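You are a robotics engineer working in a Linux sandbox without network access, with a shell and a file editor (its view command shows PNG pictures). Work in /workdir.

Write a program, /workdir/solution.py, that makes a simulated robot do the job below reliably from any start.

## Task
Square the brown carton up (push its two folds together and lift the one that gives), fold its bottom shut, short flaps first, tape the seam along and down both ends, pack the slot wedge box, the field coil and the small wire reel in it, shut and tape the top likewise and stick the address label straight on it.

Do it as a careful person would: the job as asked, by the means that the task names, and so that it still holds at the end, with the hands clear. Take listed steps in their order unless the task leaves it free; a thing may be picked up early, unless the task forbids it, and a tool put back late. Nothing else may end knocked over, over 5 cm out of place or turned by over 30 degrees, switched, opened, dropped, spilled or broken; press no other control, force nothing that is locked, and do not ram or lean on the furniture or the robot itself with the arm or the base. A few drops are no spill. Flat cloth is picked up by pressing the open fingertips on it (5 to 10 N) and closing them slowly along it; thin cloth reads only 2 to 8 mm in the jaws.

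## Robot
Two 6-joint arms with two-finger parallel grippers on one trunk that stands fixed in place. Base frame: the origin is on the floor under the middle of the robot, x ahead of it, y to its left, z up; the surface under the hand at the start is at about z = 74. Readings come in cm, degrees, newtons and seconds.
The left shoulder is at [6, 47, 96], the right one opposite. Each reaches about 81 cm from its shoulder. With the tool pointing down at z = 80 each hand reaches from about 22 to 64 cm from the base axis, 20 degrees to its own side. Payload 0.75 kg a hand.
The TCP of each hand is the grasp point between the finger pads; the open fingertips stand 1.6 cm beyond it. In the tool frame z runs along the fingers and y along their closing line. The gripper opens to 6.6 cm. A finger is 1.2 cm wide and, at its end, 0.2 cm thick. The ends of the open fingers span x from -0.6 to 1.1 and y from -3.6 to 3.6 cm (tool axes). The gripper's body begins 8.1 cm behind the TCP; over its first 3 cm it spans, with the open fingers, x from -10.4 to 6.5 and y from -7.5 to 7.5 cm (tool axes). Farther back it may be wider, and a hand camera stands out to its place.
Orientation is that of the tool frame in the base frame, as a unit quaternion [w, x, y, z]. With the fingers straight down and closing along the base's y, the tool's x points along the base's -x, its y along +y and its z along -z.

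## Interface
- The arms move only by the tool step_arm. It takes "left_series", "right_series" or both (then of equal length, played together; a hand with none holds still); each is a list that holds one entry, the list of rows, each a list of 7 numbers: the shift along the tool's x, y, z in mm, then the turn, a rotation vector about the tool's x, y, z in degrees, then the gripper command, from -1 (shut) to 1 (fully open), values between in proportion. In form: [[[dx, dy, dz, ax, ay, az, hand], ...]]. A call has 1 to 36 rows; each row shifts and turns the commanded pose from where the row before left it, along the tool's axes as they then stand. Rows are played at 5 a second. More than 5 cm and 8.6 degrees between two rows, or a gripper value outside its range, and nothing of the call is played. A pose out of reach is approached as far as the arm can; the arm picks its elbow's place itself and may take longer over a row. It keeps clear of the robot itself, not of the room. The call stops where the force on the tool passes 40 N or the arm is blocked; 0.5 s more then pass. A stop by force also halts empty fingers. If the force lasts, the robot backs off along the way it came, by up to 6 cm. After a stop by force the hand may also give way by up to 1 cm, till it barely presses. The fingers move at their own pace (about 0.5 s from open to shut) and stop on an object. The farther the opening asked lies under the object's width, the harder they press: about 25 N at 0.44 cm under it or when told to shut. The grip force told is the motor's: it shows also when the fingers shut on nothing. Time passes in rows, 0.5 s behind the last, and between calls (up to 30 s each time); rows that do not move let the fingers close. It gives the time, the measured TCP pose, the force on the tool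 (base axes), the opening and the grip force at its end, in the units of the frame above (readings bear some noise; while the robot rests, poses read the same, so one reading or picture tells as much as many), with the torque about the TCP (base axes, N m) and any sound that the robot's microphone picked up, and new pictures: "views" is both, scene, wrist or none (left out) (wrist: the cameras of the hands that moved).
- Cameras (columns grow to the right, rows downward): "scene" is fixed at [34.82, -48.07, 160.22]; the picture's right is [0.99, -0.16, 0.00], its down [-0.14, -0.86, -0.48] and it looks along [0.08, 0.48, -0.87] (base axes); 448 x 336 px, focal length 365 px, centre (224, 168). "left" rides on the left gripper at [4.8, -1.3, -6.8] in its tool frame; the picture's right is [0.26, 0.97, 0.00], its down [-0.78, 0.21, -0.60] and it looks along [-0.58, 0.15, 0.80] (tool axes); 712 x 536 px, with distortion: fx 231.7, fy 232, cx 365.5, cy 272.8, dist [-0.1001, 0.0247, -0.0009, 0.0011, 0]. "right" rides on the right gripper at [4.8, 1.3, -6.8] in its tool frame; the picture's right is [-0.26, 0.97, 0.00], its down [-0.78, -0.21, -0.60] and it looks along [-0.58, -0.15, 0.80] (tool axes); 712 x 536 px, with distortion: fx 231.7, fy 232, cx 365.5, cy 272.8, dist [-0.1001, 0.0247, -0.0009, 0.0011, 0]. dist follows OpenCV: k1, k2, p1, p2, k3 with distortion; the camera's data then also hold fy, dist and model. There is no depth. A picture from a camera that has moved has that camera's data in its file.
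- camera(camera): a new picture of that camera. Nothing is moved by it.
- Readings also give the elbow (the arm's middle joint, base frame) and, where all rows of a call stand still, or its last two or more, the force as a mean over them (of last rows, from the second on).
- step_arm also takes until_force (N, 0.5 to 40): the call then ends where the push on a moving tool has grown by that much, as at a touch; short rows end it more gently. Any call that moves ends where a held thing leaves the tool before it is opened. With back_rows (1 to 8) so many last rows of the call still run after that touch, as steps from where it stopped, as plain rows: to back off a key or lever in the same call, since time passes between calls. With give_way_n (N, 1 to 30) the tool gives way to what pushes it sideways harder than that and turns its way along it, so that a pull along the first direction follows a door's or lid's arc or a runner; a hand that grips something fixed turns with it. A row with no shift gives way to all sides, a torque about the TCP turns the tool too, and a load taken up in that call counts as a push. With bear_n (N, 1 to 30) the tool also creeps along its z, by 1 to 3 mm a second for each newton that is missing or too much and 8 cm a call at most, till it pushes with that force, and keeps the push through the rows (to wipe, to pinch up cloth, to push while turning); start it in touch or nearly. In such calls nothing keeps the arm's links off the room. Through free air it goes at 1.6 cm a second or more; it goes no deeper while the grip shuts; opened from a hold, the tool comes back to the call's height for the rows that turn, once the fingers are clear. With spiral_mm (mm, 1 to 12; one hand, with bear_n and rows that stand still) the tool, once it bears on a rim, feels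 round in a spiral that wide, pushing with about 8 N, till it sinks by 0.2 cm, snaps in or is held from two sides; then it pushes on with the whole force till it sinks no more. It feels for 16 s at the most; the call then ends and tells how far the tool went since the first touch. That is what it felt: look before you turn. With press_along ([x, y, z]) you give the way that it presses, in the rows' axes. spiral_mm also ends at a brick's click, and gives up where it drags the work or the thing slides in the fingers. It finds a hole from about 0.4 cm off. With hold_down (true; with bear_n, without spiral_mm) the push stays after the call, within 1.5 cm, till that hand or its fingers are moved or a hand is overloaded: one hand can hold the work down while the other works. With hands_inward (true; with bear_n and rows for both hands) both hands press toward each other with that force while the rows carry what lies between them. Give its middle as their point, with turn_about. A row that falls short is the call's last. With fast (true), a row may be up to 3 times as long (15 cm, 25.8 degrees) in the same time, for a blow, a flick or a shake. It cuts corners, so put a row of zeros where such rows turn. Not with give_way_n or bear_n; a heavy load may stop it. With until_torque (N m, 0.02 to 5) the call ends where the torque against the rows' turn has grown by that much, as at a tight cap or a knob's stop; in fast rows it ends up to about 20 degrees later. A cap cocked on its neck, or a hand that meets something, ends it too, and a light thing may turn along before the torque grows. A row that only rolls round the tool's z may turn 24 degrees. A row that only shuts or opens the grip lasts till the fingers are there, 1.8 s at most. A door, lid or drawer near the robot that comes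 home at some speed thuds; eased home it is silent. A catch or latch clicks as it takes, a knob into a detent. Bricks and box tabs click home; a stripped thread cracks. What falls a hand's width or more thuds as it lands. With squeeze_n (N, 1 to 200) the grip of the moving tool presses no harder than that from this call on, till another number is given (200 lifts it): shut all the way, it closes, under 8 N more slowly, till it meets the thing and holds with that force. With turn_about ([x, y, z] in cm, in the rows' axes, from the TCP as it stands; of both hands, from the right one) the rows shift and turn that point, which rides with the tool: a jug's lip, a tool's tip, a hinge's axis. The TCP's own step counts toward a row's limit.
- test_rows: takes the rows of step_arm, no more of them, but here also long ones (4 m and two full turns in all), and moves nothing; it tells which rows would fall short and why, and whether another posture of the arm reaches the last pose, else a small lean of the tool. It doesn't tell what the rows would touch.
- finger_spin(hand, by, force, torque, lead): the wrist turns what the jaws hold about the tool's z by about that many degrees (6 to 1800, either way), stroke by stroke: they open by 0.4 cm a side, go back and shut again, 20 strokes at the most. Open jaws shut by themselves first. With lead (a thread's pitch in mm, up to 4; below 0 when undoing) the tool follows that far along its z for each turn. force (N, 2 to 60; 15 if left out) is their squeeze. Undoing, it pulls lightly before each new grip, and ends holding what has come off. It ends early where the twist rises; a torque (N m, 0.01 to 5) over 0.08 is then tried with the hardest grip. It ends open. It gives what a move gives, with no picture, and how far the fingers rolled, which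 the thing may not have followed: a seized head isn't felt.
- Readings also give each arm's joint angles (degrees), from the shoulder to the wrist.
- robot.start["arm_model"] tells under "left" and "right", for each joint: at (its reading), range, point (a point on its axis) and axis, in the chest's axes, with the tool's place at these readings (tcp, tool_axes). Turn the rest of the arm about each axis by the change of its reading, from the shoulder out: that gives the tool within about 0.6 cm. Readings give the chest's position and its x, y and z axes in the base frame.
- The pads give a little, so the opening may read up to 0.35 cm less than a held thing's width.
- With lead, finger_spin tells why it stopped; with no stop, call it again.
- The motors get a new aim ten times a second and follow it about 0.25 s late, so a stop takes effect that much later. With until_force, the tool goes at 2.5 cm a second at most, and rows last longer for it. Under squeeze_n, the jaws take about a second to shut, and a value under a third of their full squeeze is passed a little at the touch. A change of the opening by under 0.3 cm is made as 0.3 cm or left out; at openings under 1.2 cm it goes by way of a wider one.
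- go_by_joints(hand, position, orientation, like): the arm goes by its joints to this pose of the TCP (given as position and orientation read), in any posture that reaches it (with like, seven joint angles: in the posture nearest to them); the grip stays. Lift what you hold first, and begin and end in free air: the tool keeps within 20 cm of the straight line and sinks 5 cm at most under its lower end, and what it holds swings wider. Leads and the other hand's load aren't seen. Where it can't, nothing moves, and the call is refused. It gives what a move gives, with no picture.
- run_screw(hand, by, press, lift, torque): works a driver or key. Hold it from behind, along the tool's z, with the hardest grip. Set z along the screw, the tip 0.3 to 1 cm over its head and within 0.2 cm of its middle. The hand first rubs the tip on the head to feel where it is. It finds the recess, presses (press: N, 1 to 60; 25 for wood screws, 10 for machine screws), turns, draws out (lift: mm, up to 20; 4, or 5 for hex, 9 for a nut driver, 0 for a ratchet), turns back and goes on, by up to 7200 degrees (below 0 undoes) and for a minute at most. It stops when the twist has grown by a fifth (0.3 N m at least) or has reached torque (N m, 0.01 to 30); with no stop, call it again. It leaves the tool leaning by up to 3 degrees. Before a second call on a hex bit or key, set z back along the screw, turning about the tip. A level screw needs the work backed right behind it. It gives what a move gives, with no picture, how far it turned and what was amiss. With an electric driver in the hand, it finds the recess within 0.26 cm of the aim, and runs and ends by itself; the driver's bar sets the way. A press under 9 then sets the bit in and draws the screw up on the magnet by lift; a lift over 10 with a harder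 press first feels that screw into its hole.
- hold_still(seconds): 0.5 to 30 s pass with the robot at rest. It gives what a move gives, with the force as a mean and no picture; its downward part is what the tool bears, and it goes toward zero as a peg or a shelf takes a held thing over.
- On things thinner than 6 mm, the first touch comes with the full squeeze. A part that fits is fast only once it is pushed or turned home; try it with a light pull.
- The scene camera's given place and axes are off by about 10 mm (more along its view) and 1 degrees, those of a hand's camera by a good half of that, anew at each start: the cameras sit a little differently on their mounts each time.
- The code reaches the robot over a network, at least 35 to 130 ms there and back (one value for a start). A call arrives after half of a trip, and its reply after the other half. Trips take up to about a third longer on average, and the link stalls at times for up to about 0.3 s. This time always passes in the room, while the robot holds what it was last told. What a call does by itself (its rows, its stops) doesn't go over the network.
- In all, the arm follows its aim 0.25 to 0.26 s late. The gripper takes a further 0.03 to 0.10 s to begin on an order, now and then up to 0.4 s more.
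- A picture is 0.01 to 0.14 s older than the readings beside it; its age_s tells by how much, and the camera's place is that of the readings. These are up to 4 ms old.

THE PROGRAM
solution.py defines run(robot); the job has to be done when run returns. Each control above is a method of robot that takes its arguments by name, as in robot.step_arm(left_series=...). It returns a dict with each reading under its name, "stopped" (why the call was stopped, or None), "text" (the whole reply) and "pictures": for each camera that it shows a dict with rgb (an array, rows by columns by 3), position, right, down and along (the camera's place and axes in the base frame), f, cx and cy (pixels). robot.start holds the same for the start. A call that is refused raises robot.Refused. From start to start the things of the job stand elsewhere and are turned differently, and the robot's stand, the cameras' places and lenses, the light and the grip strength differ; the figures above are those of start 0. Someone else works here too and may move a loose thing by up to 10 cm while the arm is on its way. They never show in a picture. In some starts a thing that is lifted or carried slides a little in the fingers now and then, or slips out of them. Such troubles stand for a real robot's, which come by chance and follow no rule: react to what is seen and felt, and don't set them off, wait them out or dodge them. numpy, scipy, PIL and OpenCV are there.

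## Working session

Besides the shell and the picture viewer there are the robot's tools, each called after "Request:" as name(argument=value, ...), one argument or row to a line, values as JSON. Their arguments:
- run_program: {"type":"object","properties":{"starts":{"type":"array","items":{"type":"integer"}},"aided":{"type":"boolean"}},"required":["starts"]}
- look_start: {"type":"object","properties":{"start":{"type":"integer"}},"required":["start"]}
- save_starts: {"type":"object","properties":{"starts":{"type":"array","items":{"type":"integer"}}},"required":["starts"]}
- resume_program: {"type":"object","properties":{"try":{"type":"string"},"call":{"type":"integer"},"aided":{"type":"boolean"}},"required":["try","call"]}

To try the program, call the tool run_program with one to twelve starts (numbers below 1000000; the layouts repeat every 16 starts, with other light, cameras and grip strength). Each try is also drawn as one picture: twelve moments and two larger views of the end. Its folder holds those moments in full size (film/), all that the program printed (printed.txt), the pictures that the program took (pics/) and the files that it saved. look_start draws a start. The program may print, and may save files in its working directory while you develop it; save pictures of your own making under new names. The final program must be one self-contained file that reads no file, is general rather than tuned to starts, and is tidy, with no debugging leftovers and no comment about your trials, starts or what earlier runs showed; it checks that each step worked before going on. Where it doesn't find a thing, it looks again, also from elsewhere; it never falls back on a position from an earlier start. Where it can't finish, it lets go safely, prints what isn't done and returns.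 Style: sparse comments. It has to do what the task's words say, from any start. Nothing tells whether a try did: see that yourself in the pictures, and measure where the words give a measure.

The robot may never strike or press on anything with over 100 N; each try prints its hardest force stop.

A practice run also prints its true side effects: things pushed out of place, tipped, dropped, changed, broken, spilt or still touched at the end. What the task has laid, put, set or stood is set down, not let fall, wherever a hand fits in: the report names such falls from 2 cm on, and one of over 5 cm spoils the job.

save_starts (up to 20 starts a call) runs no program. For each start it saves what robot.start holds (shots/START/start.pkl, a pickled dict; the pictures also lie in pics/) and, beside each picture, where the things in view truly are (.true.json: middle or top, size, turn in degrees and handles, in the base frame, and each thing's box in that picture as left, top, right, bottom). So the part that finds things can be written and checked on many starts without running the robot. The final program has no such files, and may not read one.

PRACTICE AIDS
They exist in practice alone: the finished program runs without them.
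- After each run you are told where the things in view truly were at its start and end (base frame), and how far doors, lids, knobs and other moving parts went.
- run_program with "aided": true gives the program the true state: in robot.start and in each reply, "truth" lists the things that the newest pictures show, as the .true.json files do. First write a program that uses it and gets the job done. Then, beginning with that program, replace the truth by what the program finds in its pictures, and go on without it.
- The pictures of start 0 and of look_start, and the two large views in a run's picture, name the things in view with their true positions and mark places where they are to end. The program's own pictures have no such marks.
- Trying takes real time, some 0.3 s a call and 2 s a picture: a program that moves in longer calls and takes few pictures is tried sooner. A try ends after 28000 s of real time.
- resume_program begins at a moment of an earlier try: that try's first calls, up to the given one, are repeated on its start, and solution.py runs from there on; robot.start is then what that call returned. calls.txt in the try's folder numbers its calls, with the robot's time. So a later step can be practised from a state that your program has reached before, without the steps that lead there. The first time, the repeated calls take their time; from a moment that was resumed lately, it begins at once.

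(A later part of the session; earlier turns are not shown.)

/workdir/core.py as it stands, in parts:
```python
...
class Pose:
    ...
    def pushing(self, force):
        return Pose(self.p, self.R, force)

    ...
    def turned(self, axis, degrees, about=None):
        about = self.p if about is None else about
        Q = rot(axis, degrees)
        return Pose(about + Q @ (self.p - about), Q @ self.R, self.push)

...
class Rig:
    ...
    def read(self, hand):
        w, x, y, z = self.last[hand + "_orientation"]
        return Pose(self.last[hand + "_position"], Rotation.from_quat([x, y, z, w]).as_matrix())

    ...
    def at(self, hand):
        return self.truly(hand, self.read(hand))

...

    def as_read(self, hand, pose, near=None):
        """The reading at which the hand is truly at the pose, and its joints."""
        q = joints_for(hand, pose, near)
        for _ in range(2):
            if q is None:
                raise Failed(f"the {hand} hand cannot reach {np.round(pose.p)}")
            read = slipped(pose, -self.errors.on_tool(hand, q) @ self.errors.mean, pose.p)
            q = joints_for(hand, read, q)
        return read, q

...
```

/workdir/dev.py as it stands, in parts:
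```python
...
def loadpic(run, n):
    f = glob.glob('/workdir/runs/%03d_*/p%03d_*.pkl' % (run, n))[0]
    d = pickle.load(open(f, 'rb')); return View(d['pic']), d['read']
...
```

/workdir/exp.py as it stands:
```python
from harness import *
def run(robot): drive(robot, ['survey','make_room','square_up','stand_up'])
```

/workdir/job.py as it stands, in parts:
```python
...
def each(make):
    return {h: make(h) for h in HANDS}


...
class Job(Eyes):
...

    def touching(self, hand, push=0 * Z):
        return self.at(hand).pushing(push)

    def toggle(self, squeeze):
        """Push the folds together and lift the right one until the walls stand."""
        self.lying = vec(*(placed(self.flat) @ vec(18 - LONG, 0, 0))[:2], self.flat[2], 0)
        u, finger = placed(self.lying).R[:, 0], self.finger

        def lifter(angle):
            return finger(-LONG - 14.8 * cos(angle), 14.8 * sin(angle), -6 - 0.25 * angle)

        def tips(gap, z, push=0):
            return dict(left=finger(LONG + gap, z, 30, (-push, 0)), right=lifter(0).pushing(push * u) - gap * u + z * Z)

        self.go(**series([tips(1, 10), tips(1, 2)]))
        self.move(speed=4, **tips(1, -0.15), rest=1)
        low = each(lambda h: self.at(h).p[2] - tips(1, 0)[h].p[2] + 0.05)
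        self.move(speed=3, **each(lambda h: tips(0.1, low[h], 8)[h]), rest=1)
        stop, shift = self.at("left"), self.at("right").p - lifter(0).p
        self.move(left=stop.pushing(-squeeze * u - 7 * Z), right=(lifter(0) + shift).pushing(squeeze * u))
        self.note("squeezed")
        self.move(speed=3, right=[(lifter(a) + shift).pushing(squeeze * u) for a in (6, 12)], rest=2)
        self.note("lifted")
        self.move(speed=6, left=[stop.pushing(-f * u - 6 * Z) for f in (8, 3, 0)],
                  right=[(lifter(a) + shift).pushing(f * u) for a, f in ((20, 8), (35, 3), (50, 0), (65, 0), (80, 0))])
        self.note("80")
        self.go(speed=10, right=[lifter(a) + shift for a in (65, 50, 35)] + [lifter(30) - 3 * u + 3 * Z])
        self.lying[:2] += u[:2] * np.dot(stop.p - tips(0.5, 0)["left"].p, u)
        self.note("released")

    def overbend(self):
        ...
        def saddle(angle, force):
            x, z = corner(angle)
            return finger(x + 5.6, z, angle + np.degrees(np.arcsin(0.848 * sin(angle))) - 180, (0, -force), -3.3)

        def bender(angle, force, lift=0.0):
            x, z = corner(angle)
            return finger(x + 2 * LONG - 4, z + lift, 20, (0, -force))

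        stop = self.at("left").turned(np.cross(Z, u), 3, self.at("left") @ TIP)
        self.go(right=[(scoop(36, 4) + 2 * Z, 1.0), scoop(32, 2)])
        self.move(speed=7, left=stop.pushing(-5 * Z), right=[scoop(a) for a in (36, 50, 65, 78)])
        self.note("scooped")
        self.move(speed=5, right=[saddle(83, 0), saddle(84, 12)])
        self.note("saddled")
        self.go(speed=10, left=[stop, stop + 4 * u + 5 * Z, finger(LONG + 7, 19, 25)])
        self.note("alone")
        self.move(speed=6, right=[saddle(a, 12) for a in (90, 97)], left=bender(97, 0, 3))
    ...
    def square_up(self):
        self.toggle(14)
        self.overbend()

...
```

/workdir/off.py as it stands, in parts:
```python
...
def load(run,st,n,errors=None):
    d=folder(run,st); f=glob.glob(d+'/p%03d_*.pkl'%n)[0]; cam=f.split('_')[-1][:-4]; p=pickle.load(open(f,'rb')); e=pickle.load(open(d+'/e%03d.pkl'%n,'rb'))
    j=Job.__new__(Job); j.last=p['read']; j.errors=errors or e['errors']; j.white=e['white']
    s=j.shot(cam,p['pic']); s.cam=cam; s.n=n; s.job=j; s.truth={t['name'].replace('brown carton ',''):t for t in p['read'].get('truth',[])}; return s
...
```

```bash
cd /workdir && for s in 8 0; do grep -A9 ">> square_up" runs/071_start$s/log.txt | cut -c1-150; done; head -8 runs/015_start8/printed.txt | cut -c1-200; ls runs/015_start8/ | tr '\n' ' '; python3 - <<'EOF'
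from off import *
E=pickle.load(open('tmp/E8.pkl','rb'))
for name,r in (('015a',pickle.load(open('runs/015_start8/ck_a.pkl','rb'))['rig']['last']),('015 17',loadpic(15,17)[1]),('071 25',load(71,8,25).job.last),('071 27',load(71,8,27).job.last)):
    j=Job.__new__(Job); j.last=r; j.errors=E
    for h in HANDS: P=j.at(h); print(name,h,np.round(P@TIP,2).tolist(),'z',np.round(P.R[:,2],2).tolist(),'y',np.round(P.R[:,1],2).tolist(),r[h+'_wrist_force'])
    print([ (t['name'],t['centre'],t.get('yaw')) for t in r.get('truth',[]) if t['name']=='brown carton'])
EOF
```

```text
>> square_up
#21 mv t=23.4 | L[42.5 21.2 77.9] F[0 0 3] w0.0 | R[42.0 -18.7 77.9] F[2 1 3] w0.0
#22 mv t=24.9 | L[42.9 21.1 75.9] F[-8 5 7] w0.0 | R[42.1 -18.7 75.9] F[-13 -10 14] w0.0
#23 mv t=26.1 | L[42.7 20.0 76.0] F[-9 13 7] w0.0 | R[42.2 -18.4 75.9] F[-11 -19 6] w0.0
#24 mv t=27.1 | L[42.7 20.0 75.9] F[-5 17 4] w0.0 | R[42.2 -18.4 76.0] F[12 -7 -1] w0.0
   ~ squeezed #25 baw=178 | carton [43.0 8.1 74.2] yaw -89 tilt 0 lag [-0.0 0.0 0.0] [-0.0 -0.0 -0.0]
#26 mv t=29.3 | R[42.1 -18.1 78.7] F[11 -7 -6] w0.0
   ~ lifted #27 baw=178 | carton [43.0 8.2 75.0] yaw -89 tilt 4 lag [-0.0 -0.0 0.0] [0.2 0.0 0.3]
#28 mv t=33.4 | L[43.1 20.7 75.9] F[-3 2 5] w0.0 | R[48.0 -14.6 90.4] F[9 5 -1] w0.0 stopped in row 18 (right hand): the arm was blocked (hand on some
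   ~ 80 #29 baw=178 | carton [45.0 9.8 78.3] yaw -80 tilt 23 lag [0.0 0.0 0.0] [0.0 0.0 0.0]
>> square_up
#21 mv t=25.2 | L[41.2 18.3 77.1] F[-1 0 4] w0.0 | R[41.9 -20.9 77.5] F[3 2 4] w0.0
#22 mv t=26.8 | L[41.2 18.1 75.0] F[-10 8 12] w0.0 | R[41.5 -20.6 75.5] F[-6 -6 12] w0.0
#23 mv t=28.0 | L[41.2 17.4 75.0] F[-7 14 4] w0.0 | R[41.6 -19.7 75.5] F[-12 -17 5] w0.0
#24 mv t=29.0 | L[41.2 17.4 75.0] F[6 10 6] w0.0 | R[41.7 -19.7 75.5] F[-6 -19 4] w0.0
   ~ squeezed #25 baw=178 | carton [42.9 6.2 74.2] yaw -89 tilt 0 lag [-0.0 0.0 0.0] [-0.1 0.0 -0.0]
#26 mv t=31.4 | R[41.5 -19.5 78.4] F[11 -7 -6] w0.0
   ~ lifted #27 baw=178 | carton [42.8 6.3 75.0] yaw -90 tilt 5 lag [-0.0 -0.0 0.0] [0.1 0.0 0.2]
#28 mv t=35.5 | L[41.2 17.9 75.1] F[1 0 -1] w0.0 | R[46.4 -16.3 89.2] F[10 6 -0] w0.0 stopped in row 18 (right hand): the arm was blocked (hand on som
   ~ 80 #29 baw=178 | carton [44.3 7.7 78.2] yaw -81 tilt 23 lag [0.0 0.0 0.0] [0.0 0.0 0.0]
#1 mv t=2.2 | L[43.3 12.4 80.4] F[-8 8 3] w0.0 | R[45.5 -12.6 80.7] F[-1 -1 4] w0.0
#2 mv t=3.9 | L[43.8 12.5 76.5] F[-2 0 12] w0.0 | R[45.5 -12.6 76.9] F[-0 1 22] w0.0
#3 mv t=6.7 | L[33.3 13.6 76.5] F[8 -8 2] w0.0 | R[33.6 -11.8 77.0] F[10 8 7] w0.0
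#4 mv t=7.6 | L[32.8 13.3 80.2] F[0 0 -8] w0.0 | R[32.3 -11.7 80.0] F[-0 -1 -7] w0.0
   #5 baw=178 lew=2 | carton [35.4 7.4 74.2] yaw -91 tilt 0
#6 mv t=9.9 | L[35.5 20.5 76.6] F[-4 2 4] w0.0 | R[35.0 -19.8 76.8] F[-0 0 4] w0.0
#7 mv t=11.3 | L[36.0 20.2 75.8] F[-7 9 21] w0.0 | R[34.9 -19.7 75.8] F[-10 -10 20] w0.0
#8 mv t=12.7 | L[36.0 19.4 75.8] F[-8 13 10] w0.0 | R[35.1 -18.9 76.0] F[-10 -14 8] w0.0
calls.txt ck_a.pkl ck_b.pkl film film.png p005_scene.pkl p009_scene.pkl p011_scene.pkl p013_scene.pkl p015_scene.pkl p017_scene.pkl p019_scene.pkl p021_scene.pkl p022_left.pkl p023_right.pkl pics printed.txt solution.py 015a left [34.55, 18.12, 74.07] z [-0.04, -0.48, -0.88] y [0.09, 0.87, -0.48] [-8.5, 13.2, 10.4]
015a right [34.47, -18.5, 74.38] z [0.03, 0.13, -0.99] y [-0.01, 0.99, 0.13] [-9.9, -14.0, 7.5]
[('brown carton', [35.6, 7.5, 74.2], -91.0)]
015 17 left [34.61, 18.08, 74.03] z [-0.05, -0.47, -0.88] y [0.09, 0.88, -0.47] [-6.0, 24.0, 18.1]
015 17 right [34.53, -18.37, 75.48] z [0.03, 0.12, -0.99] y [-0.01, 0.99, 0.12] [2.5, -14.2, -6.6]
[('brown carton', [35.6, 7.6, 74.2], -91.0)]
071 25 left [41.37, 18.64, 74.03] z [0.01, -0.49, -0.87] y [-0.0, 0.87, -0.49] [-5.1, 17.0, 3.5]
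071 25 right [41.64, -18.05, 74.25] z [-0.0, 0.1, -0.99] y [-0.03, 0.99, 0.1] [12.0, -6.9, -0.7]
[('brown carton', [43.0, 8.1, 74.2], -89.0)]
071 27 left [41.4, 18.67, 74.02] z [0.01, -0.48, -0.88] y [0.0, 0.88, -0.48] [-2.9, 16.8, 5.9]
071 27 right [41.45, -17.76, 76.96] z [-0.01, 0.15, -0.99] y [-0.03, 0.99, 0.15] [11.3, -6.7, -5.7]
[('brown carton', [43.0, 8.2, 75.0], -89.0)]
```

```bash
cd /workdir && python3 - <<'EOF'
s=open('job.py').read()
a=s.index('    def touching('); b=s.index('    def toggle(')
s=s[:a]+s[b:]
s=s.replace('''stop, shift = self.at("left"), self.at("right").p - lifter(0).p''','''stop, shift = self.touching("left"), self.touching("right").p - lifter(0).p''')
s=s.replace('''stop = self.at("left").turned(''','''stop = self.touching("left").turned(''')
s=s.replace("low = each(lambda h: self.at(h).p[2]","low = each(lambda h: self.touching(h).p[2]")
s=s.replace("self.toggle(14)","self.toggle(13)")
open('job.py','w').write(s)
c=open('core.py').read()
c=c.replace('''    def as_read(''','''    def touching(self, hand):
        """Where the hand has come to rest on something; further moves and pushes count from there."""
        self.wanted[hand] = self.read(hand).pushing(self.wanted[hand].push)
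        return self.at(hand)

    def as_read(''')
open('core.py','w').write(c)
EOF
python3 dry.py 8
```

```text
dry ok: calls 41 rows 220DRY call 1 left room/pos/q 49.27050438009505 [41.7 31.1 98.5] [23.   7.1 95.6  2.  76.7 22.5] jump 2 q2 -13
```

Request:
run_program(
  starts=[0,13],
  aided=true,
)

```text
start 0: the program ran to its end; ended at 67 s after 52 calls; force stops 0; side effects: none; picture: runs/072_start0/film.png
truly, at the start (base frame, cm): brown carton middle [41.8, 6.2, 74.2], turned -72.0 degrees; slot wedge box middle [42.2, 31.7, 76.1], turned -101.0 degrees; brown carton inside top [37.5, 4.9, 81.8], turned -72.0 degrees; field coil middle [51.9, 34.7, 76.2], turned -101.0 degrees; small wire reel middle [50.1, 25.1, 76.5], turned -101.0 degrees; address label middle [34.2, -33.2, 81.5], turned -80.0 degrees; brown carton back bottom flap middle [38.0, -10.8, 75.1], turned to 0.0 degrees (shut 90.0, open 0.0); packing board middle [46.9, 30.8, 74.3], turned -101.0 degrees; brown carton back wall middle [46.4, -8.0, 75.1], turned to 178.0 degrees (shut 90.0, open 0.0); brown carton front bottom flap middle [33.3, 3.5, 74.2], turned to 0.0 degrees (shut 90.0, open 0.0); brown carton left top flap middle [48.9, 11.8, 74.8], turned to 0.0 degrees (shut 90.0, open 0.0); brown carton left bottom flap middle [32.8, 6.5, 74.8], turned to 0.0 degrees (shut 90.0, open 0.0); brown carton left wall middle [40.8, 9.1, 74.8], turned to 2.0 degrees (shut 90.0, open 0.0); brown carton front top flap middle [50.2, 9.0, 74.2], turned to 0.0 degrees (shut 90.0, open 0.0); brown carton back top flap middle [54.9, -5.2, 75.1], turned to 0.0 degrees (shut 90.0, open 0.0); label feeder middle [37.4, -32.7, 77.7], turned -80.0 degrees
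truly, at the end (base frame, cm): brown carton middle [43.5, 6.2, 74.2], turned -91.0 degrees; slot wedge box middle [42.2, 31.7, 76.1], turned -101.0 degrees; brown carton inside top [39.0, 6.3, 81.8], turned -91.0 degrees; field coil middle [51.9, 34.7, 76.2], turned -101.0 degrees; small wire reel middle [50.1, 25.1, 76.5], turned -101.0 degrees; address label middle [34.2, -33.2, 81.5], turned -80.0 degrees; brown carton back bottom flap middle [34.3, -8.6, 75.1], turned to 0.3 degrees (shut 90.0, open 0.0); brown carton left bottom flap middle [35.0, 9.4, 74.8], turned to 0.1 degrees (shut 90.0, open 0.0); brown carton back wall middle [43.2, -8.8, 75.1], turned to 178.0 degrees (shut 90.0, open 0.0); brown carton left wall middle [43.5, 9.2, 74.8], turned to 2.0 degrees (shut 90.0, open 0.0); brown carton front bottom flap middle [34.6, 6.4, 74.2], turned to 0.0 degrees (shut 90.0, open 0.0); brown carton back top flap middle [52.1, -9.0, 75.1], turned to 0.3 degrees (shut 90.0, open 0.0); brown carton left top flap middle [52.0, 9.0, 74.8], turned to 0.1 degrees (shut 90.0, open 0.0); brown carton front top flap middle [52.4, 6.0, 74.2], turned to -0.0 degrees (shut 90.0, open 0.0); label feeder middle [37.4, -32.7, 77.7], turned -80.0 degrees; packing board middle [46.9, 30.8, 74.3], turned -101.0 degrees
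truly, parts that move: brown carton back bottom flap turns from 90 (shut) to 0 (open) degrees: 0 at the start, 0 to 0.3 on the way, 0.3 at the end; brown carton back wall turns from 90 (shut) to 0 (open) degrees: 178 at the start, 178 to 178 on the way, 178 at the end; brown carton front bottom flap turns from 90 (shut) to 0 (open) degrees: 0 at the start, 0 to 0.2 on the way, 0 at the end; brown carton left top flap turns from 90 (shut) to 0 (open) degrees: 0 at the start, 0 to 0.1 on the way, 0.1 at the end; brown carton left bottom flap turns from 90 (shut) to 0 (open) degrees: 0 at the start, 0 to 0.1 on the way, 0.1 at the end; brown carton left wall turns from 90 (shut) to 0 (open) degrees: 2 at the start, 2 to 2 on the way, 2 at the end; brown carton front top flap turns from 90 (shut) to 0 (open) degrees: 0 at the start, 0 to 0 on the way, -0 at the end; brown carton back top flap turns from 90 (shut) to 0 (open) degrees: 0 at the start, 0 to 0.3 on the way, 0.3 at the end

start 13: the program ran to its end; ended at 64 s after 52 calls; force stops 0; side effects: none; picture: runs/072_start13/film.png
truly, at the start (base frame, cm): brown carton middle [44.2, 6.5, 74.2], turned -95.0 degrees; slot wedge box middle [41.1, 31.1, 76.1], turned -72.0 degrees; brown carton inside top [39.8, 6.8, 81.8], turned -95.0 degrees; field coil middle [48.1, 38.5, 76.2], turned -72.0 degrees; small wire reel middle [51.2, 29.2, 76.5], turned -72.0 degrees; address label middle [34.0, -30.5, 81.5], turned -77.0 degrees; brown carton back bottom flap middle [34.2, -7.8, 75.1], turned to 0.0 degrees (shut 90.0, open 0.0); brown carton front bottom flap middle [35.4, 7.2, 74.2], turned to 0.0 degrees (shut 90.0, open 0.0); brown carton left bottom flap middle [36.0,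 10.2, 74.8], turned to 0.0 degrees (shut 90.0, open 0.0); brown carton back wall middle [43.0, -8.5, 75.1], turned to 178.0 degrees (shut 90.0, open 0.0); brown carton left wall middle [44.4, 9.5, 74.8], turned to 2.0 degrees (shut 90.0, open 0.0); packing board middle [45.7, 32.6, 74.3], turned -72.0 degrees; brown carton back top flap middle [51.9, -9.2, 75.1], turned to 0.0 degrees (shut 90.0, open 0.0); label feeder middle [37.2, -29.7, 77.7], turned -77.0 degrees; brown carton front top flap middle [53.1, 5.8, 74.2], turned to 0.0 degrees (shut 90.0, open 0.0); brown carton left top flap middle [52.9, 8.8, 74.8], turned to 0.0 degrees (shut 90.0, open 0.0)
truly, at the end (base frame, cm): brown carton middle [43.8, 14.2, 74.5], turned -92.0 degrees; slot wedge box middle [41.2, 32.1, 76.1], turned -73.0 degrees; brown carton inside top [39.4, 14.1, 82.2], turned -92.0 degrees; field coil middle [48.2, 38.6, 76.2], turned -72.0 degrees; small wire reel middle [51.2, 29.4, 76.5], turned -72.0 degrees; address label middle [34.0, -30.5, 81.5], turned -77.0 degrees; brown carton back bottom flap middle [34.5, 0.3, 79.9], turned to 0.0 degrees (shut 90.0, open 0.0); brown carton back wall middle [43.4, 0.0, 79.9], turned to 158.7 degrees (shut 90.0, open 0.0); brown carton left bottom flap middle [35.4, 17.9, 77.8], turned to 0.0 degrees (shut 90.0, open 0.0); brown carton right bottom flap middle [34.8, -3.2, 76.7], turned to 0.0 degrees (shut 90.0, open 0.0); brown carton left wall middle [43.9, 17.7, 77.8], turned to 21.3 degrees (shut 90.0, open 0.0); brown carton right wall middle [43.3, -3.5, 76.7], turned to 21.3 degrees (shut 90.0, open 0.0); brown carton front bottom flap middle [34.9, 14.4, 74.6], turned to 0.1 degrees (shut 90.0, open 0.0); brown carton back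 top flap middle [52.3, -0.2, 79.9], turned to 0.0 degrees (shut 90.0, open 0.0); brown carton left top flap middle [52.4, 17.4, 77.7], turned to 0.5 degrees (shut 90.0, open 0.0); brown carton right top flap middle [51.8, -3.7, 76.7], turned to -0.1 degrees (shut 90.0, open 0.0)
truly, parts that move: brown carton back bottom flap turns from 90 (shut) to 0 (open) degrees: 0 at the start, 0 to 0 on the way, 0 at the end; brown carton front bottom flap turns from 90 (shut) to 0 (open) degrees: 0 at the start, 0 to 0.1 on the way, 0.1 at the end; brown carton left bottom flap turns from 90 (shut) to 0 (open) degrees: 0 at the start, 0 to 0 on the way, 0 at the end; brown carton back wall turns from 90 (shut) to 0 (open) degrees: 178 at the start, 102.8 to 178 on the way, 158.7 at the end; brown carton left wall turns from 90 (shut) to 0 (open) degrees: 2 at the start, 2 to 77.2 on the way, 21.3 at the end; brown carton back top flap turns from 90 (shut) to 0 (open) degrees: 0 at the start, 0 to 0 on the way, 0 at the end; brown carton front top flap turns from 90 (shut) to 0 (open) degrees: 0 at the start, 0 to 1.1 on the way, 0.7 at the end; brown carton left top flap turns from 90 (shut) to 0 (open) degrees: 0 at the start, 0 to 0.6 on the way, 0.5 at the end
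```

```bash
cd /workdir && for s in 0 13; do grep -A40 ">> square_up" runs/072_start$s/log.txt | grep -E "~|#2[2-8]|FIT|FAIL|stopp" | cut -c1-150; done
```

```text
#22 mv t=26.5 | L[41.8 18.1 75.1] F[-10 8 11] w0.0 | R[41.6 -21.0 75.5] F[-15 -11 14] w0.0
#23 mv t=27.7 | L[41.7 17.1 75.1] F[-10 15 5] w0.0 | R[41.5 -19.9 75.6] F[-11 -17 6] w0.0
#24 mv t=28.9 | L[41.8 17.1 75.0] F[-4 16 10] w0.0 | R[41.5 -19.9 75.6] F[7 -9 0] w0.0
   ~ squeezed #25 baw=178 | carton [43.4 5.9 74.2] yaw -91 tilt 0 lag [-0.1 -0.0 0.0] [-0.0 -0.0 -0.0]
#26 mv t=31.2 | R[41.5 -19.8 78.5] F[11 -6 -6] w0.0
   ~ lifted #27 baw=178 | carton [43.4 5.9 75.0] yaw -91 tilt 5 lag [-0.1 -0.0 0.1] [0.0 0.1 0.1]
#28 mv t=35.3 | L[41.8 17.4 75.1] F[-2 1 1] w0.0 | R[46.3 -16.9 89.2] F[10 4 1] w0.0 stopped in row 17 (right hand): the arm was blocked (hand on some
   ~ 80 #29 baw=178 | carton [44.9 7.2 78.2] yaw -82 tilt 22 lag [0.0 0.0 0.0] [0.0 0.0 0.0]
   ~ released #31 baw=178 | carton [43.5 6.2 74.2] yaw -91 tilt 0 pe gun [54.5 -35.5 76.9] yaw 87 tilt 0 lag [-0.1 -0.1 -0.0] [0.0 0.0 0.0]
   ~ scooped #34 baw=178 | carton [43.5 6.2 74.2] yaw -91 tilt 0 lag [0.2 -0.1 0.0] [-0.1 -0.0 0.0]
   ~ saddled #36 baw=178 | carton [43.5 6.2 74.2] yaw -91 tilt 0 lag [0.2 -0.1 0.0] [0.3 0.5 1.8]
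   ~ alone #38 baw=178 | carton [43.5 6.2 74.2] yaw -91 tilt 0 lag [0.0 0.0 0.0] [0.3 0.4 1.8]
   ~ 97 #40 baw=178 | carton [43.5 6.2 74.2] yaw -91 tilt 0 lag [-0.1 0.1 -0.0] [0.3 0.5 1.9]
   ~ handed #43 baw=178 | carton [43.5 6.2 74.2] yaw -91 tilt 0 lag [0.3 -0.2 1.3] [0.0 0.0 0.0]
   ~ 134 #45 baw=178 | carton [43.5 6.2 74.2] yaw -91 tilt 0 lag [0.3 -0.2 0.7] [-0.0 0.0 -0.2]
   ~ free #47 baw=178 | carton [43.5 6.2 74.2] yaw -91 tilt 0 lag [0.0 0.0 0.0] [-0.1 -0.0 -0.4]
   FIT box [50, 51, 52] [43.2 -8.1 89.1 15.6] grade 0.53 [[159, 245], [14, 187], [240, 343]] surprise 51
FAILED stand_up the squared carton was not found 
#22 mv t=24.6 | L[42.5 20.0 75.7] F[-6 4 5] w0.0 | R[42.2 -18.3 75.8] F[-14 -12 15] w0.0
#23 mv t=25.9 | L[42.5 19.2 76.0] F[-6 13 7] w0.0 | R[42.3 -17.6 75.9] F[-11 -19 5] w0.0
#24 mv t=26.8 | L[42.5 19.2 76.0] F[-4 16 12] w0.0 | R[42.4 -17.6 76.0] F[9 -7 -2] w0.0
   ~ squeezed #25 baw=178 | carton [43.2 7.9 74.2] yaw -90 tilt 0 lag [-0.0 0.0 0.0] [-0.0 -0.0 -0.0]
#26 mv t=29.1 | R[42.1 -17.3 78.8] F[12 -3 -5] w0.0
   ~ lifted #27 baw=167.2 lew=12.9 | carton [43.2 7.8 74.2] yaw -90 tilt 0 lag [-0.0 0.0 0.0] [0.2 -0.1 0.2]
#28 mv t=33.3 | L[42.7 19.7 75.7] F[-5 5 7] w0.0 | R[42.7 -6.3 90.8] F[-10 -11 0] w0.0
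   ~ 80 #29 baw=102.8 lew=77.2 riw=77.2 | carton [43.4 8.0 74.4] yaw -90 tilt 1 lag [-0.3 -0.5 0.3] [-0.4 0.3 -0.1]
   ~ released #31 baw=155 lew=25 | carton [43.4 8.2 74.2] yaw -90 tilt 0 lag [-0.3 -0.5 0.3] [0.0 0.0 0.0]
   ~ scooped #34 baw=122.8 lew=57.2 | carton [43.8 8.2 75.5] yaw -88 tilt 7 lag [-0.0 0.0 0.0] [-1.1 1.1 -0.1]
   ~ saddled #36 baw=119.8 lew=60.2 riw=60.2 | carton [44.6 8.3 75.0] yaw -84 tilt 4 lag [-0.1 -0.1 0.0] [-2.7 2.4 -0.1]
   ~ alone #38 baw=137.5 lew=42.5 | carton [43.6 14.3 75.3] yaw -91 tilt 3 lag [0.0 0.0 0.0] [0.3 0.1 1.5]
   ~ 97 #40 baw=137.6 lew=42.4 | carton [43.8 16.7 75.7] yaw -91 tilt 5 lag [0.1 0.2 -0.1] [-0.1 0.6 1.6]
   ~ handed #43 baw=158.7 lew=21.3 riw=21.3 | carton [43.8 14.2 74.5] yaw -92 tilt 2 lag [0.4 -0.1 1.1] [0.0 0.0 0.0]
   ~ 134 #45 baw=158.7 lew=21.3 riw=21.3 | carton [43.8 14.2 74.5] yaw -92 tilt 2 lag [0.3 -0.2 0.6] [0.0 -0.0 -0.3]
   ~ free #47 baw=158.7 lew=21.3 riw=21.3 | carton [43.8 14.2 74.5] yaw -92 tilt 2 lag [0.0 0.0 0.0] [0.0 -0.0 -0.4]
   FIT box [50, 51, 52] [43.3 3.3 88.2 -12.4] grade 0.37 [[80, 169], [28, 225], [130, 258]] surprise 44
FAILED stand_up the squared carton was not found 
```

```bash
cd /workdir && ls && wc -l core.py vis.py job.py harness.py exp.py && cat core.py
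```

```text
__pycache__
cal.py
core.py
dev.py
dry.py
e040.py
e041.py
e043.py
e045.py
e046.py
e047.py
e048.py
e050.py
e058.py
e059.py
e060.py
e061.py
e062.py
e068.py
exp.py
harness.py
job.py
lg.sh
lib.py
mont.py
off.py
pics
pr.sh
runs
shots
solution.py
start0
t1.py
t2.py
t3.py
tmp
vdev.py
vis.py
  397 core.py
  360 vis.py
  186 job.py
   48 harness.py
    2 exp.py
  993 total
import numpy as np
import cv2
from scipy.linalg import block_diag
from scipy.spatial.transform import Rotation

HANDS = ("left", "right")
X, Y, Z = np.eye(3)
DOWN = np.diag([-1.0, 1.0, -1.0])


class Failed(Exception):
    pass


# ---------------------------------------------------------------- geometry

def vec(*a):
    return np.array(a, float)


def unit(v):
    v = np.asarray(v, float)
    return v / np.linalg.norm(v)


def rot(axis, degrees):
    return Rotation.from_rotvec(unit(axis) * degrees, degrees=True).as_matrix()


def rotvec(R):
    return Rotation.from_matrix(R).as_rotvec(degrees=True)


def from_rotvec(v):
    return Rotation.from_rotvec(v, degrees=True).as_matrix()


def heading(v):
    return np.degrees(np.arctan2(v[1], v[0]))


def wrap(a, period=360.0):
    return (a + period / 2) % period - period / 2


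def tool(z, y):
    """Tool axes with the fingers along z, closing as nearly as possible along y."""
    z = unit(z)
    y = unit(y - z * np.dot(y, z))
    return np.column_stack([np.cross(y, z), y, z])


class Pose:
    """A place and axes; for a hand also the force it is to push with there."""

    def __init__(self, p=(0, 0, 0), R=np.eye(3), push=(0, 0, 0)):
        self.p, self.R, self.push = np.array(p, float), np.array(R, float), np.array(push, float)

    def pushing(self, force):
        return Pose(self.p, self.R, force)

    def __matmul__(self, o):
        if isinstance(o, Pose):
            return Pose(self.p + self.R @ o.p, self.R @ o.R)
        return self.p + np.asarray(o, float) @ self.R.T

    def __add__(self, shift):
        return Pose(self.p + shift, self.R, self.push)

    def __sub__(self, shift):
        return Pose(self.p - shift, self.R, self.push)

    def inv(self):
        return Pose(-self.R.T @ self.p, self.R.T)

    def back(self, cm):
        return self + self.R[:, 2] * -cm

    def turned(self, axis, degrees, about=None):
        about = self.p if about is None else about
        Q = rot(axis, degrees)
        return Pose(about + Q @ (self.p - about), Q @ self.R, self.push)

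    def toward(self, o, t):
        return Pose(self.p + t * (o.p - self.p), self.R @ from_rotvec(t * rotvec(self.R.T @ o.R)),
                    self.push + t * (o.push - self.push))

    def gap(self, o):
        return np.linalg.norm(o.p - self.p), np.linalg.norm(rotvec(self.R.T @ o.R))


def slipped(pose, slip, pivot):
    Q = from_rotvec(slip[3:])
    return Pose(pivot + slip[:3] + Q @ (pose.p - pivot), Q @ pose.R, pose.push)


# ---------------------------------------------------------------- arms

UPPER, UPPER_BEND, FORE, HAND_LEN = 30.59, 11.2, 30.0, 20.0
LIMITS = np.array([[-175, 175], [-104, 70], [2, 178], [-175, 175], [-105, 126], [-175, 175]], float)


def side(hand):
    return 1 if hand == "left" else -1


def shoulder(hand):
    return vec(6, 47 * side(hand), 96)


def joints_for(hand, pose, near=None):
    """Joint angles that reach the pose: those next to `near`, else with the wrist bent the usual way."""
    s = -side(hand)
    w = pose.p - HAND_LEN * pose.R[:, 2] - shoulder(hand)
    d = np.linalg.norm(w)
    if d > UPPER + FORE - 0.05:
        return None
    az = heading(w)
    slope = np.degrees(np.arctan2(np.hypot(w[0], w[1]), w[2]))
    a = np.degrees(np.arccos(np.clip((UPPER ** 2 + d * d - FORE ** 2) / (2 * UPPER * d), -1, 1)))
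    b = np.degrees(np.arccos(np.clip((FORE ** 2 + d * d - UPPER ** 2) / (2 * FORE * d), -1, 1)))
    q2 = slope - a - UPPER_BEND
    M = (rot(Z, az) @ rot(Y, slope + b)).T @ pose.R
    bend = np.degrees(np.arccos(np.clip(M[2, 2], -1, 1)))
    r1, r2 = heading(M[:, 2]), np.degrees(np.arctan2(M[2, 1], -M[2, 0]))
    both = [vec(s * az, q2, slope + b - q2, wrap(s * r1 + k), m * bend, wrap(s * r2 + k))
            for k, m in ((0, 1), (180, -1))]
    if near is None:
        return both[0]
    for q in both:
        q[[3, 5]] = near[[3, 5]] + wrap(q[[3, 5]] - near[[3, 5]])
    return min(both, key=lambda q: np.abs(q - near)[3:].sum())


def arm_frames(hand, q):
    """Tool pose, and each joint's axis and a point on it."""
    s = -side(hand)
    R1 = rot(Z, s * q[0])
    elbow = shoulder(hand) + UPPER * (R1 @ rot(Y, q[1] + UPPER_BEND))[:, 2]
    R3 = R1 @ rot(Y, q[1] + q[2])
    wrist = elbow + FORE * R3[:, 2]
    R5 = R3 @ rot(Z, s * q[3]) @ rot(Y, q[4])
    axes = np.array([s * Z, R1[:, 1], R1[:, 1], s * R3[:, 2], R5[:, 1], s * R5[:, 2]])
    points = np.array([shoulder(hand), shoulder(hand), elbow, wrist, wrist, wrist])
    return Pose(wrist + HAND_LEN * R5[:, 2], R5 @ rot(Z, s * q[5])), axes, points


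def joint_room(q):
    return -99.0 if q is None else float(np.minimum(q - LIMITS[:, 0], LIMITS[:, 1] - q).min())


def swing(hand, q0, goal):
    """Poses from the joints q0 to the goal: the TCP goes straight while the wrist joints turn evenly."""
    q1 = joints_for(hand, goal)
    if joint_room(q1) < 0:
        raise Failed(f"the {hand} hand cannot reach {np.round(goal.p)}")
    p0, way = arm_frames(hand, q0)[0].p, []
    for t in np.linspace(0, 1, 13)[1:-1]:
        q = q0 + t * (q1 - q0)
        for _ in range(6):
            pose, axes, points = arm_frames(hand, q)
            J = np.radians(np.cross(axes[:3], pose.p - points[:3]).T)
            q[:3] += np.linalg.solve(J.T @ J + 0.003 * np.eye(3), J.T @ (p0 + t * (goal.p - p0) - pose.p))
            q[2] = max(q[2], 22)
        way.append(arm_frames(hand, q)[0])
    return way + [goal]


def grip_for(width):
    return float(np.clip(width / 3.3 - 1, -1, 1))


TIP = vec(0.3, 0, 1.6)
STICTION = vec(0.17, 0.62, 0.45, 0.17, 0.15, 0.13)
SAG = vec(0, 0.020, 0.023, 0.04, 0.035, 0.03)
GIVE = vec(0.787, 0.2, 0.2, 0.743, 0.35, 1.5) / 100


def command_for(hand, q, drift, push=(0, 0, 0), load=None):
    """The pose to ask for so that the soft joints, moving the ways in `drift`, come to rest at q."""
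    pose, axes, points = arm_frames(hand, q)
    lever = np.einsum("ij,ij->i", axes, np.cross(pose @ vec(-1.5, 0, -11) - points, -Z))
    torque = np.einsum("ij,ij->i", axes, np.cross(pose @ (TIP if load is None else load[2]) - points, push))
    if load is not None:
        torque += np.einsum("ij,ij->i", axes, np.cross(pose @ load[1] - points, load[0] * Z))
    return arm_frames(hand, q + STICTION * drift - SAG * lever + GIVE * torque)[0]


def turning(axes, arms):
    """What turns about the axes do to a point at the end of the arms."""
    return np.vstack([np.radians(np.cross(axes, arms)).T, axes.T])


class Errors:
    """What the readings hide: the scene camera's place and, per arm, its joints' zeros, its seat and its camera."""
    AT = {"left": 6, "right": 24}

    def __init__(self):
        arm = [0.7, 0.7, 0.7, 4, 2, 4] + [0.5, 0.5, 0.4, 0.6, 0.6, 0.8] + [0.5] * 6
        self.mean, self.spread = np.zeros(42), np.diag(vec(0.7, 0.7, 1, 0.7, 0.7, 0.7, *arm, *arm) ** 2)

    def on_tool(self, hand, q):
        pose, axes, points = arm_frames(hand, q)
        effect = np.zeros((6, 42))
        effect[:, self.AT[hand]:][:, :12] = np.hstack([turning(axes, pose.p - points), np.eye(6, 3),
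                                                       turning(np.eye(3), pose.p - shoulder(hand))])
        return effect

    def on_camera(self, hand, pose, eye):
        effect = np.zeros((6, 42))
        effect[:, self.AT[hand] + 12:][:, :6] = np.hstack([np.eye(6, 3) @ pose.R, turning(pose.R.T, pose.p - eye)])
        return effect


class Rig:
    """Turns true poses into rows, making up for the readings' errors and the joints' sag and friction."""

    def __init__(self, robot):
        self.robot, self.last, self.errors = robot, robot.start, Errors()
        self.grip = {h: 1.0 for h in HANDS}
        self.drift = {h: np.zeros(6) for h in HANDS}
        self.load = {h: None for h in HANDS}
        self.wanted = {h: self.read(h) for h in HANDS}
        self.asked = {h: command_for(h, self.joints(h), 0) for h in HANDS}

    def read(self, hand):
        w, x, y, z = self.last[hand + "_orientation"]
        return Pose(self.last[hand + "_position"], Rotation.from_quat([x, y, z, w]).as_matrix())

    def joints(self, hand):
        return np.delete(np.array(self.last[hand + "_joint angles"], float), 2)

    def width(self, hand):
        return self.last[hand + "_gripper_width"]

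    def truly(self, hand, pose):
        return slipped(pose, self.errors.on_tool(hand, self.joints(hand)) @ self.errors.mean, pose.p)

    def at(self, hand):
        return self.truly(hand, self.read(hand))

    def aim(self, hand):
        return self.truly(hand, self.wanted[hand])

    def touching(self, hand):
        """Where the hand has come to rest on something; further moves and pushes count from there."""
        self.wanted[hand] = self.read(hand).pushing(self.wanted[hand].push)
        return self.at(hand)

    def as_read(self, hand, pose, near=None):
        """The reading at which the hand is truly at the pose, and its joints."""
        q = joints_for(hand, pose, near)
        for _ in range(2):
            if q is None:
                raise Failed(f"the {hand} hand cannot reach {np.round(pose.p)}")
            read = slipped(pose, -self.errors.on_tool(hand, q) @ self.errors.mean, pose.p)
            q = joints_for(hand, read, q)
        return read, q

    def call(self, name, **kw):
        self.last = getattr(self.robot, name)(**kw)
        return self.last

    def move(self, **kw):
        """Play waypoints (left=..., right=...): each a Pose, a grip value or (Pose, grip)."""
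        ways = {}
        for h in [h for h in HANDS if h in kw]:
            items, ways[h] = kw.pop(h), []
            pose, grip, q = self.wanted[h], self.grip[h], self.joints(h)
            for item in items if isinstance(items, list) else [items]:
                for part in item if isinstance(item, tuple) else (item,):
                    if isinstance(part, Pose):
                        pose, q = self.as_read(h, part, q)
                    else:
                        grip = part
                ways[h].append((pose, grip))
        return self.follow(ways, **kw)

    def follow(self, ways, speed=12.0, spin=32.0, rest=0, **kw):
        now = {h: (self.wanted[h], self.grip[h]) for h in ways}
        steps = {h: [] for h in ways}
        for i in range(max(map(len, ways.values()))):
            goal, n = {h: w[min(i, len(w) - 1)] for h, w in ways.items()}, 1
            for h in ways:
                cm, deg = now[h][0].gap(goal[h][0])
                newtons = np.linalg.norm(goal[h][0].push - now[h][0].push)
                n = max(n, int(np.ceil(max(cm * 5 / speed, deg * 5 / spin, newtons / 5) - 1e-6)))
            for h in ways:
                steps[h] += [(now[h][0].toward(goal[h][0], (k + 1) / n), goal[h][1]) for k in range(n)]
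            now = goal
        rows = {h: self.compensate(h, steps[h] + [now[h]] * rest) for h in ways}
        total = len(next(iter(rows.values())))
        size = int(np.ceil(total / np.ceil(total / 36)))
        return all(self.play({h: r[i:i + size] for h, r in rows.items()}, **kw) for i in range(0, total, size))

    def wanted_joints(self, hand):
        q = joints_for(hand, self.wanted[hand], self.joints(hand))
        return self.joints(hand) if q is None else q

    def compensate(self, hand, steps):
        q, drift, asked, out = self.wanted_joints(hand), self.drift[hand], self.asked[hand], []
        for pose, grip in steps:
            new = joints_for(hand, pose, q)
            if joint_room(new) < 0:
                raise Failed(f"the {hand} hand cannot reach {np.round(pose.p)}")
            drift = np.clip(drift + (new - q) / 0.12, -1, 1)
            q, want = new, command_for(hand, new, drift, pose.push, self.load[hand])
            cm, deg = asked.gap(want)
            asked = asked.toward(want, 1 / max(1, cm / 4.95, deg / 8.5))
            out.append((asked, grip, pose, drift))
        return out

    def play(self, rows, **kw):
        for h, chunk in rows.items():
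            poses = [self.asked[h]] + [row[0] for row in chunk]
            shifts = [a.inv() @ b for a, b in zip(poses, poses[1:])]
            kw[h + "_series"] = [[[float(v) for v in (*(10 * d.p), *rotvec(d.R), row[1])]
                                  for d, row in zip(shifts, chunk)]]
        reply = self.call("step_arm", views="none", **kw)
        cut = bool(reply["stopped"]) or "commanded pose" in reply["text"] or "out of reach" in reply["text"]
        for h, chunk in rows.items():
            self.asked[h], self.grip[h], self.wanted[h], self.drift[h] = chunk[-1]
        if cut:
            self.learn(*rows, gain=1)
        return not cut

    def learn(self, *hands, gain=0.8):
        """In free air: take what is left of the error into the idea of the commanded pose."""
        for h in hands:
            q = joints_for(h, self.read(h), self.joints(h))
            q = self.joints(h) if q is None else q
            self.asked[h] = self.asked[h].toward(command_for(h, q, self.drift[h], load=self.load[h]), gain)
            self.wanted[h] = self.read(h)

    def settle(self, hands, tol):
        goals = {h: self.wanted[h] for h in hands}
        self.learn(*hands)
        for _ in range(3 if tol else 0):
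            off = {h: [(g, self.grip[h])] for h, g in goals.items()
                   if self.read(h).gap(g)[0] > tol or self.read(h).gap(g)[1] > 5 * tol}
            if not off:
                break
            self.follow(off)
            self.learn(*off)

    def go(self, tol=None, **kw):
        """A move through free air; with tol, repeated until the readings are that near the goal."""
        done = self.move(**kw)
        self.settle([h for h in HANDS if h in kw], tol)
        return done

    def travel(self, grip=None, tol=None, speed=20, **goals):
        """A free move that may turn the hands far."""
        ways = {h: [(pose, self.grip[h] if grip is None else grip)
                    for pose in swing(h, self.wanted_joints(h), self.as_read(h, goal)[0])] for h, goal in goals.items()}
        done = self.follow(ways, speed=speed, spin=38)
        self.settle(list(goals), tol)
        return done


# ---------------------------------------------------------------- cameras

class View:
    """One picture with its lens and place."""

    def __init__(self, pic):
        self.rgb = np.asarray(pic["rgb"])
        U, _, V = np.linalg.svd(np.column_stack([pic["right"], pic["down"], pic["along"]]))
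        self.pose = Pose(pic["position"], U @ V)
        self.K = np.array([[pic["f"], 0, pic["cx"]], [0, pic.get("fy", pic["f"]), pic["cy"]], [0, 0, 1.0]])
        self.dist = np.array(pic.get("dist", np.zeros(5)), float)

    def project(self, points):
        c = self.pose.inv() @ points
        depth = np.maximum(c[..., 2], 1e-3)
        x, y = c[..., 0] / depth, c[..., 1] / depth
        k1, k2, p1, p2, k3 = self.dist
        r = np.minimum(x * x + y * y, 9.0)
        s = 1 + r * (k1 + r * (k2 + r * k3))
        xd = x * s + 2 * p1 * x * y + p2 * (r + 2 * x * x)
        yd = y * s + p1 * (r + 2 * y * y) + 2 * p2 * x * y
        return np.stack([self.K[0, 2] + self.K[0, 0] * xd, self.K[1, 2] + self.K[1, 1] * yd], -1)

    def rays(self, pixels):
        pixels = np.asarray(pixels, float)
        xy = cv2.undistortPointsIter(pixels.reshape(-1, 1, 2), self.K, self.dist, None, None,
                                     (cv2.TERM_CRITERIA_COUNT, 25, 0)).reshape(-1, 2)
        d = np.column_stack([xy, np.ones(len(xy))]) @ self.pose.R.T
        return (d / np.linalg.norm(d, axis=1, keepdims=True)).reshape(pixels.shape[:-1] + (3,))

    def on_level(self, pixels, z):
        d = self.rays(pixels)
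        return self.pose.p + d * ((z - self.pose.p[2]) / d[..., 2:])

    def sample(self, points, image=None):
        uv = np.clip(self.project(points), -1e4, 1e4).astype(np.float32)
        return cv2.remap(self.rgb if image is None else image, uv[..., 0], uv[..., 1], cv2.INTER_LINEAR)
```

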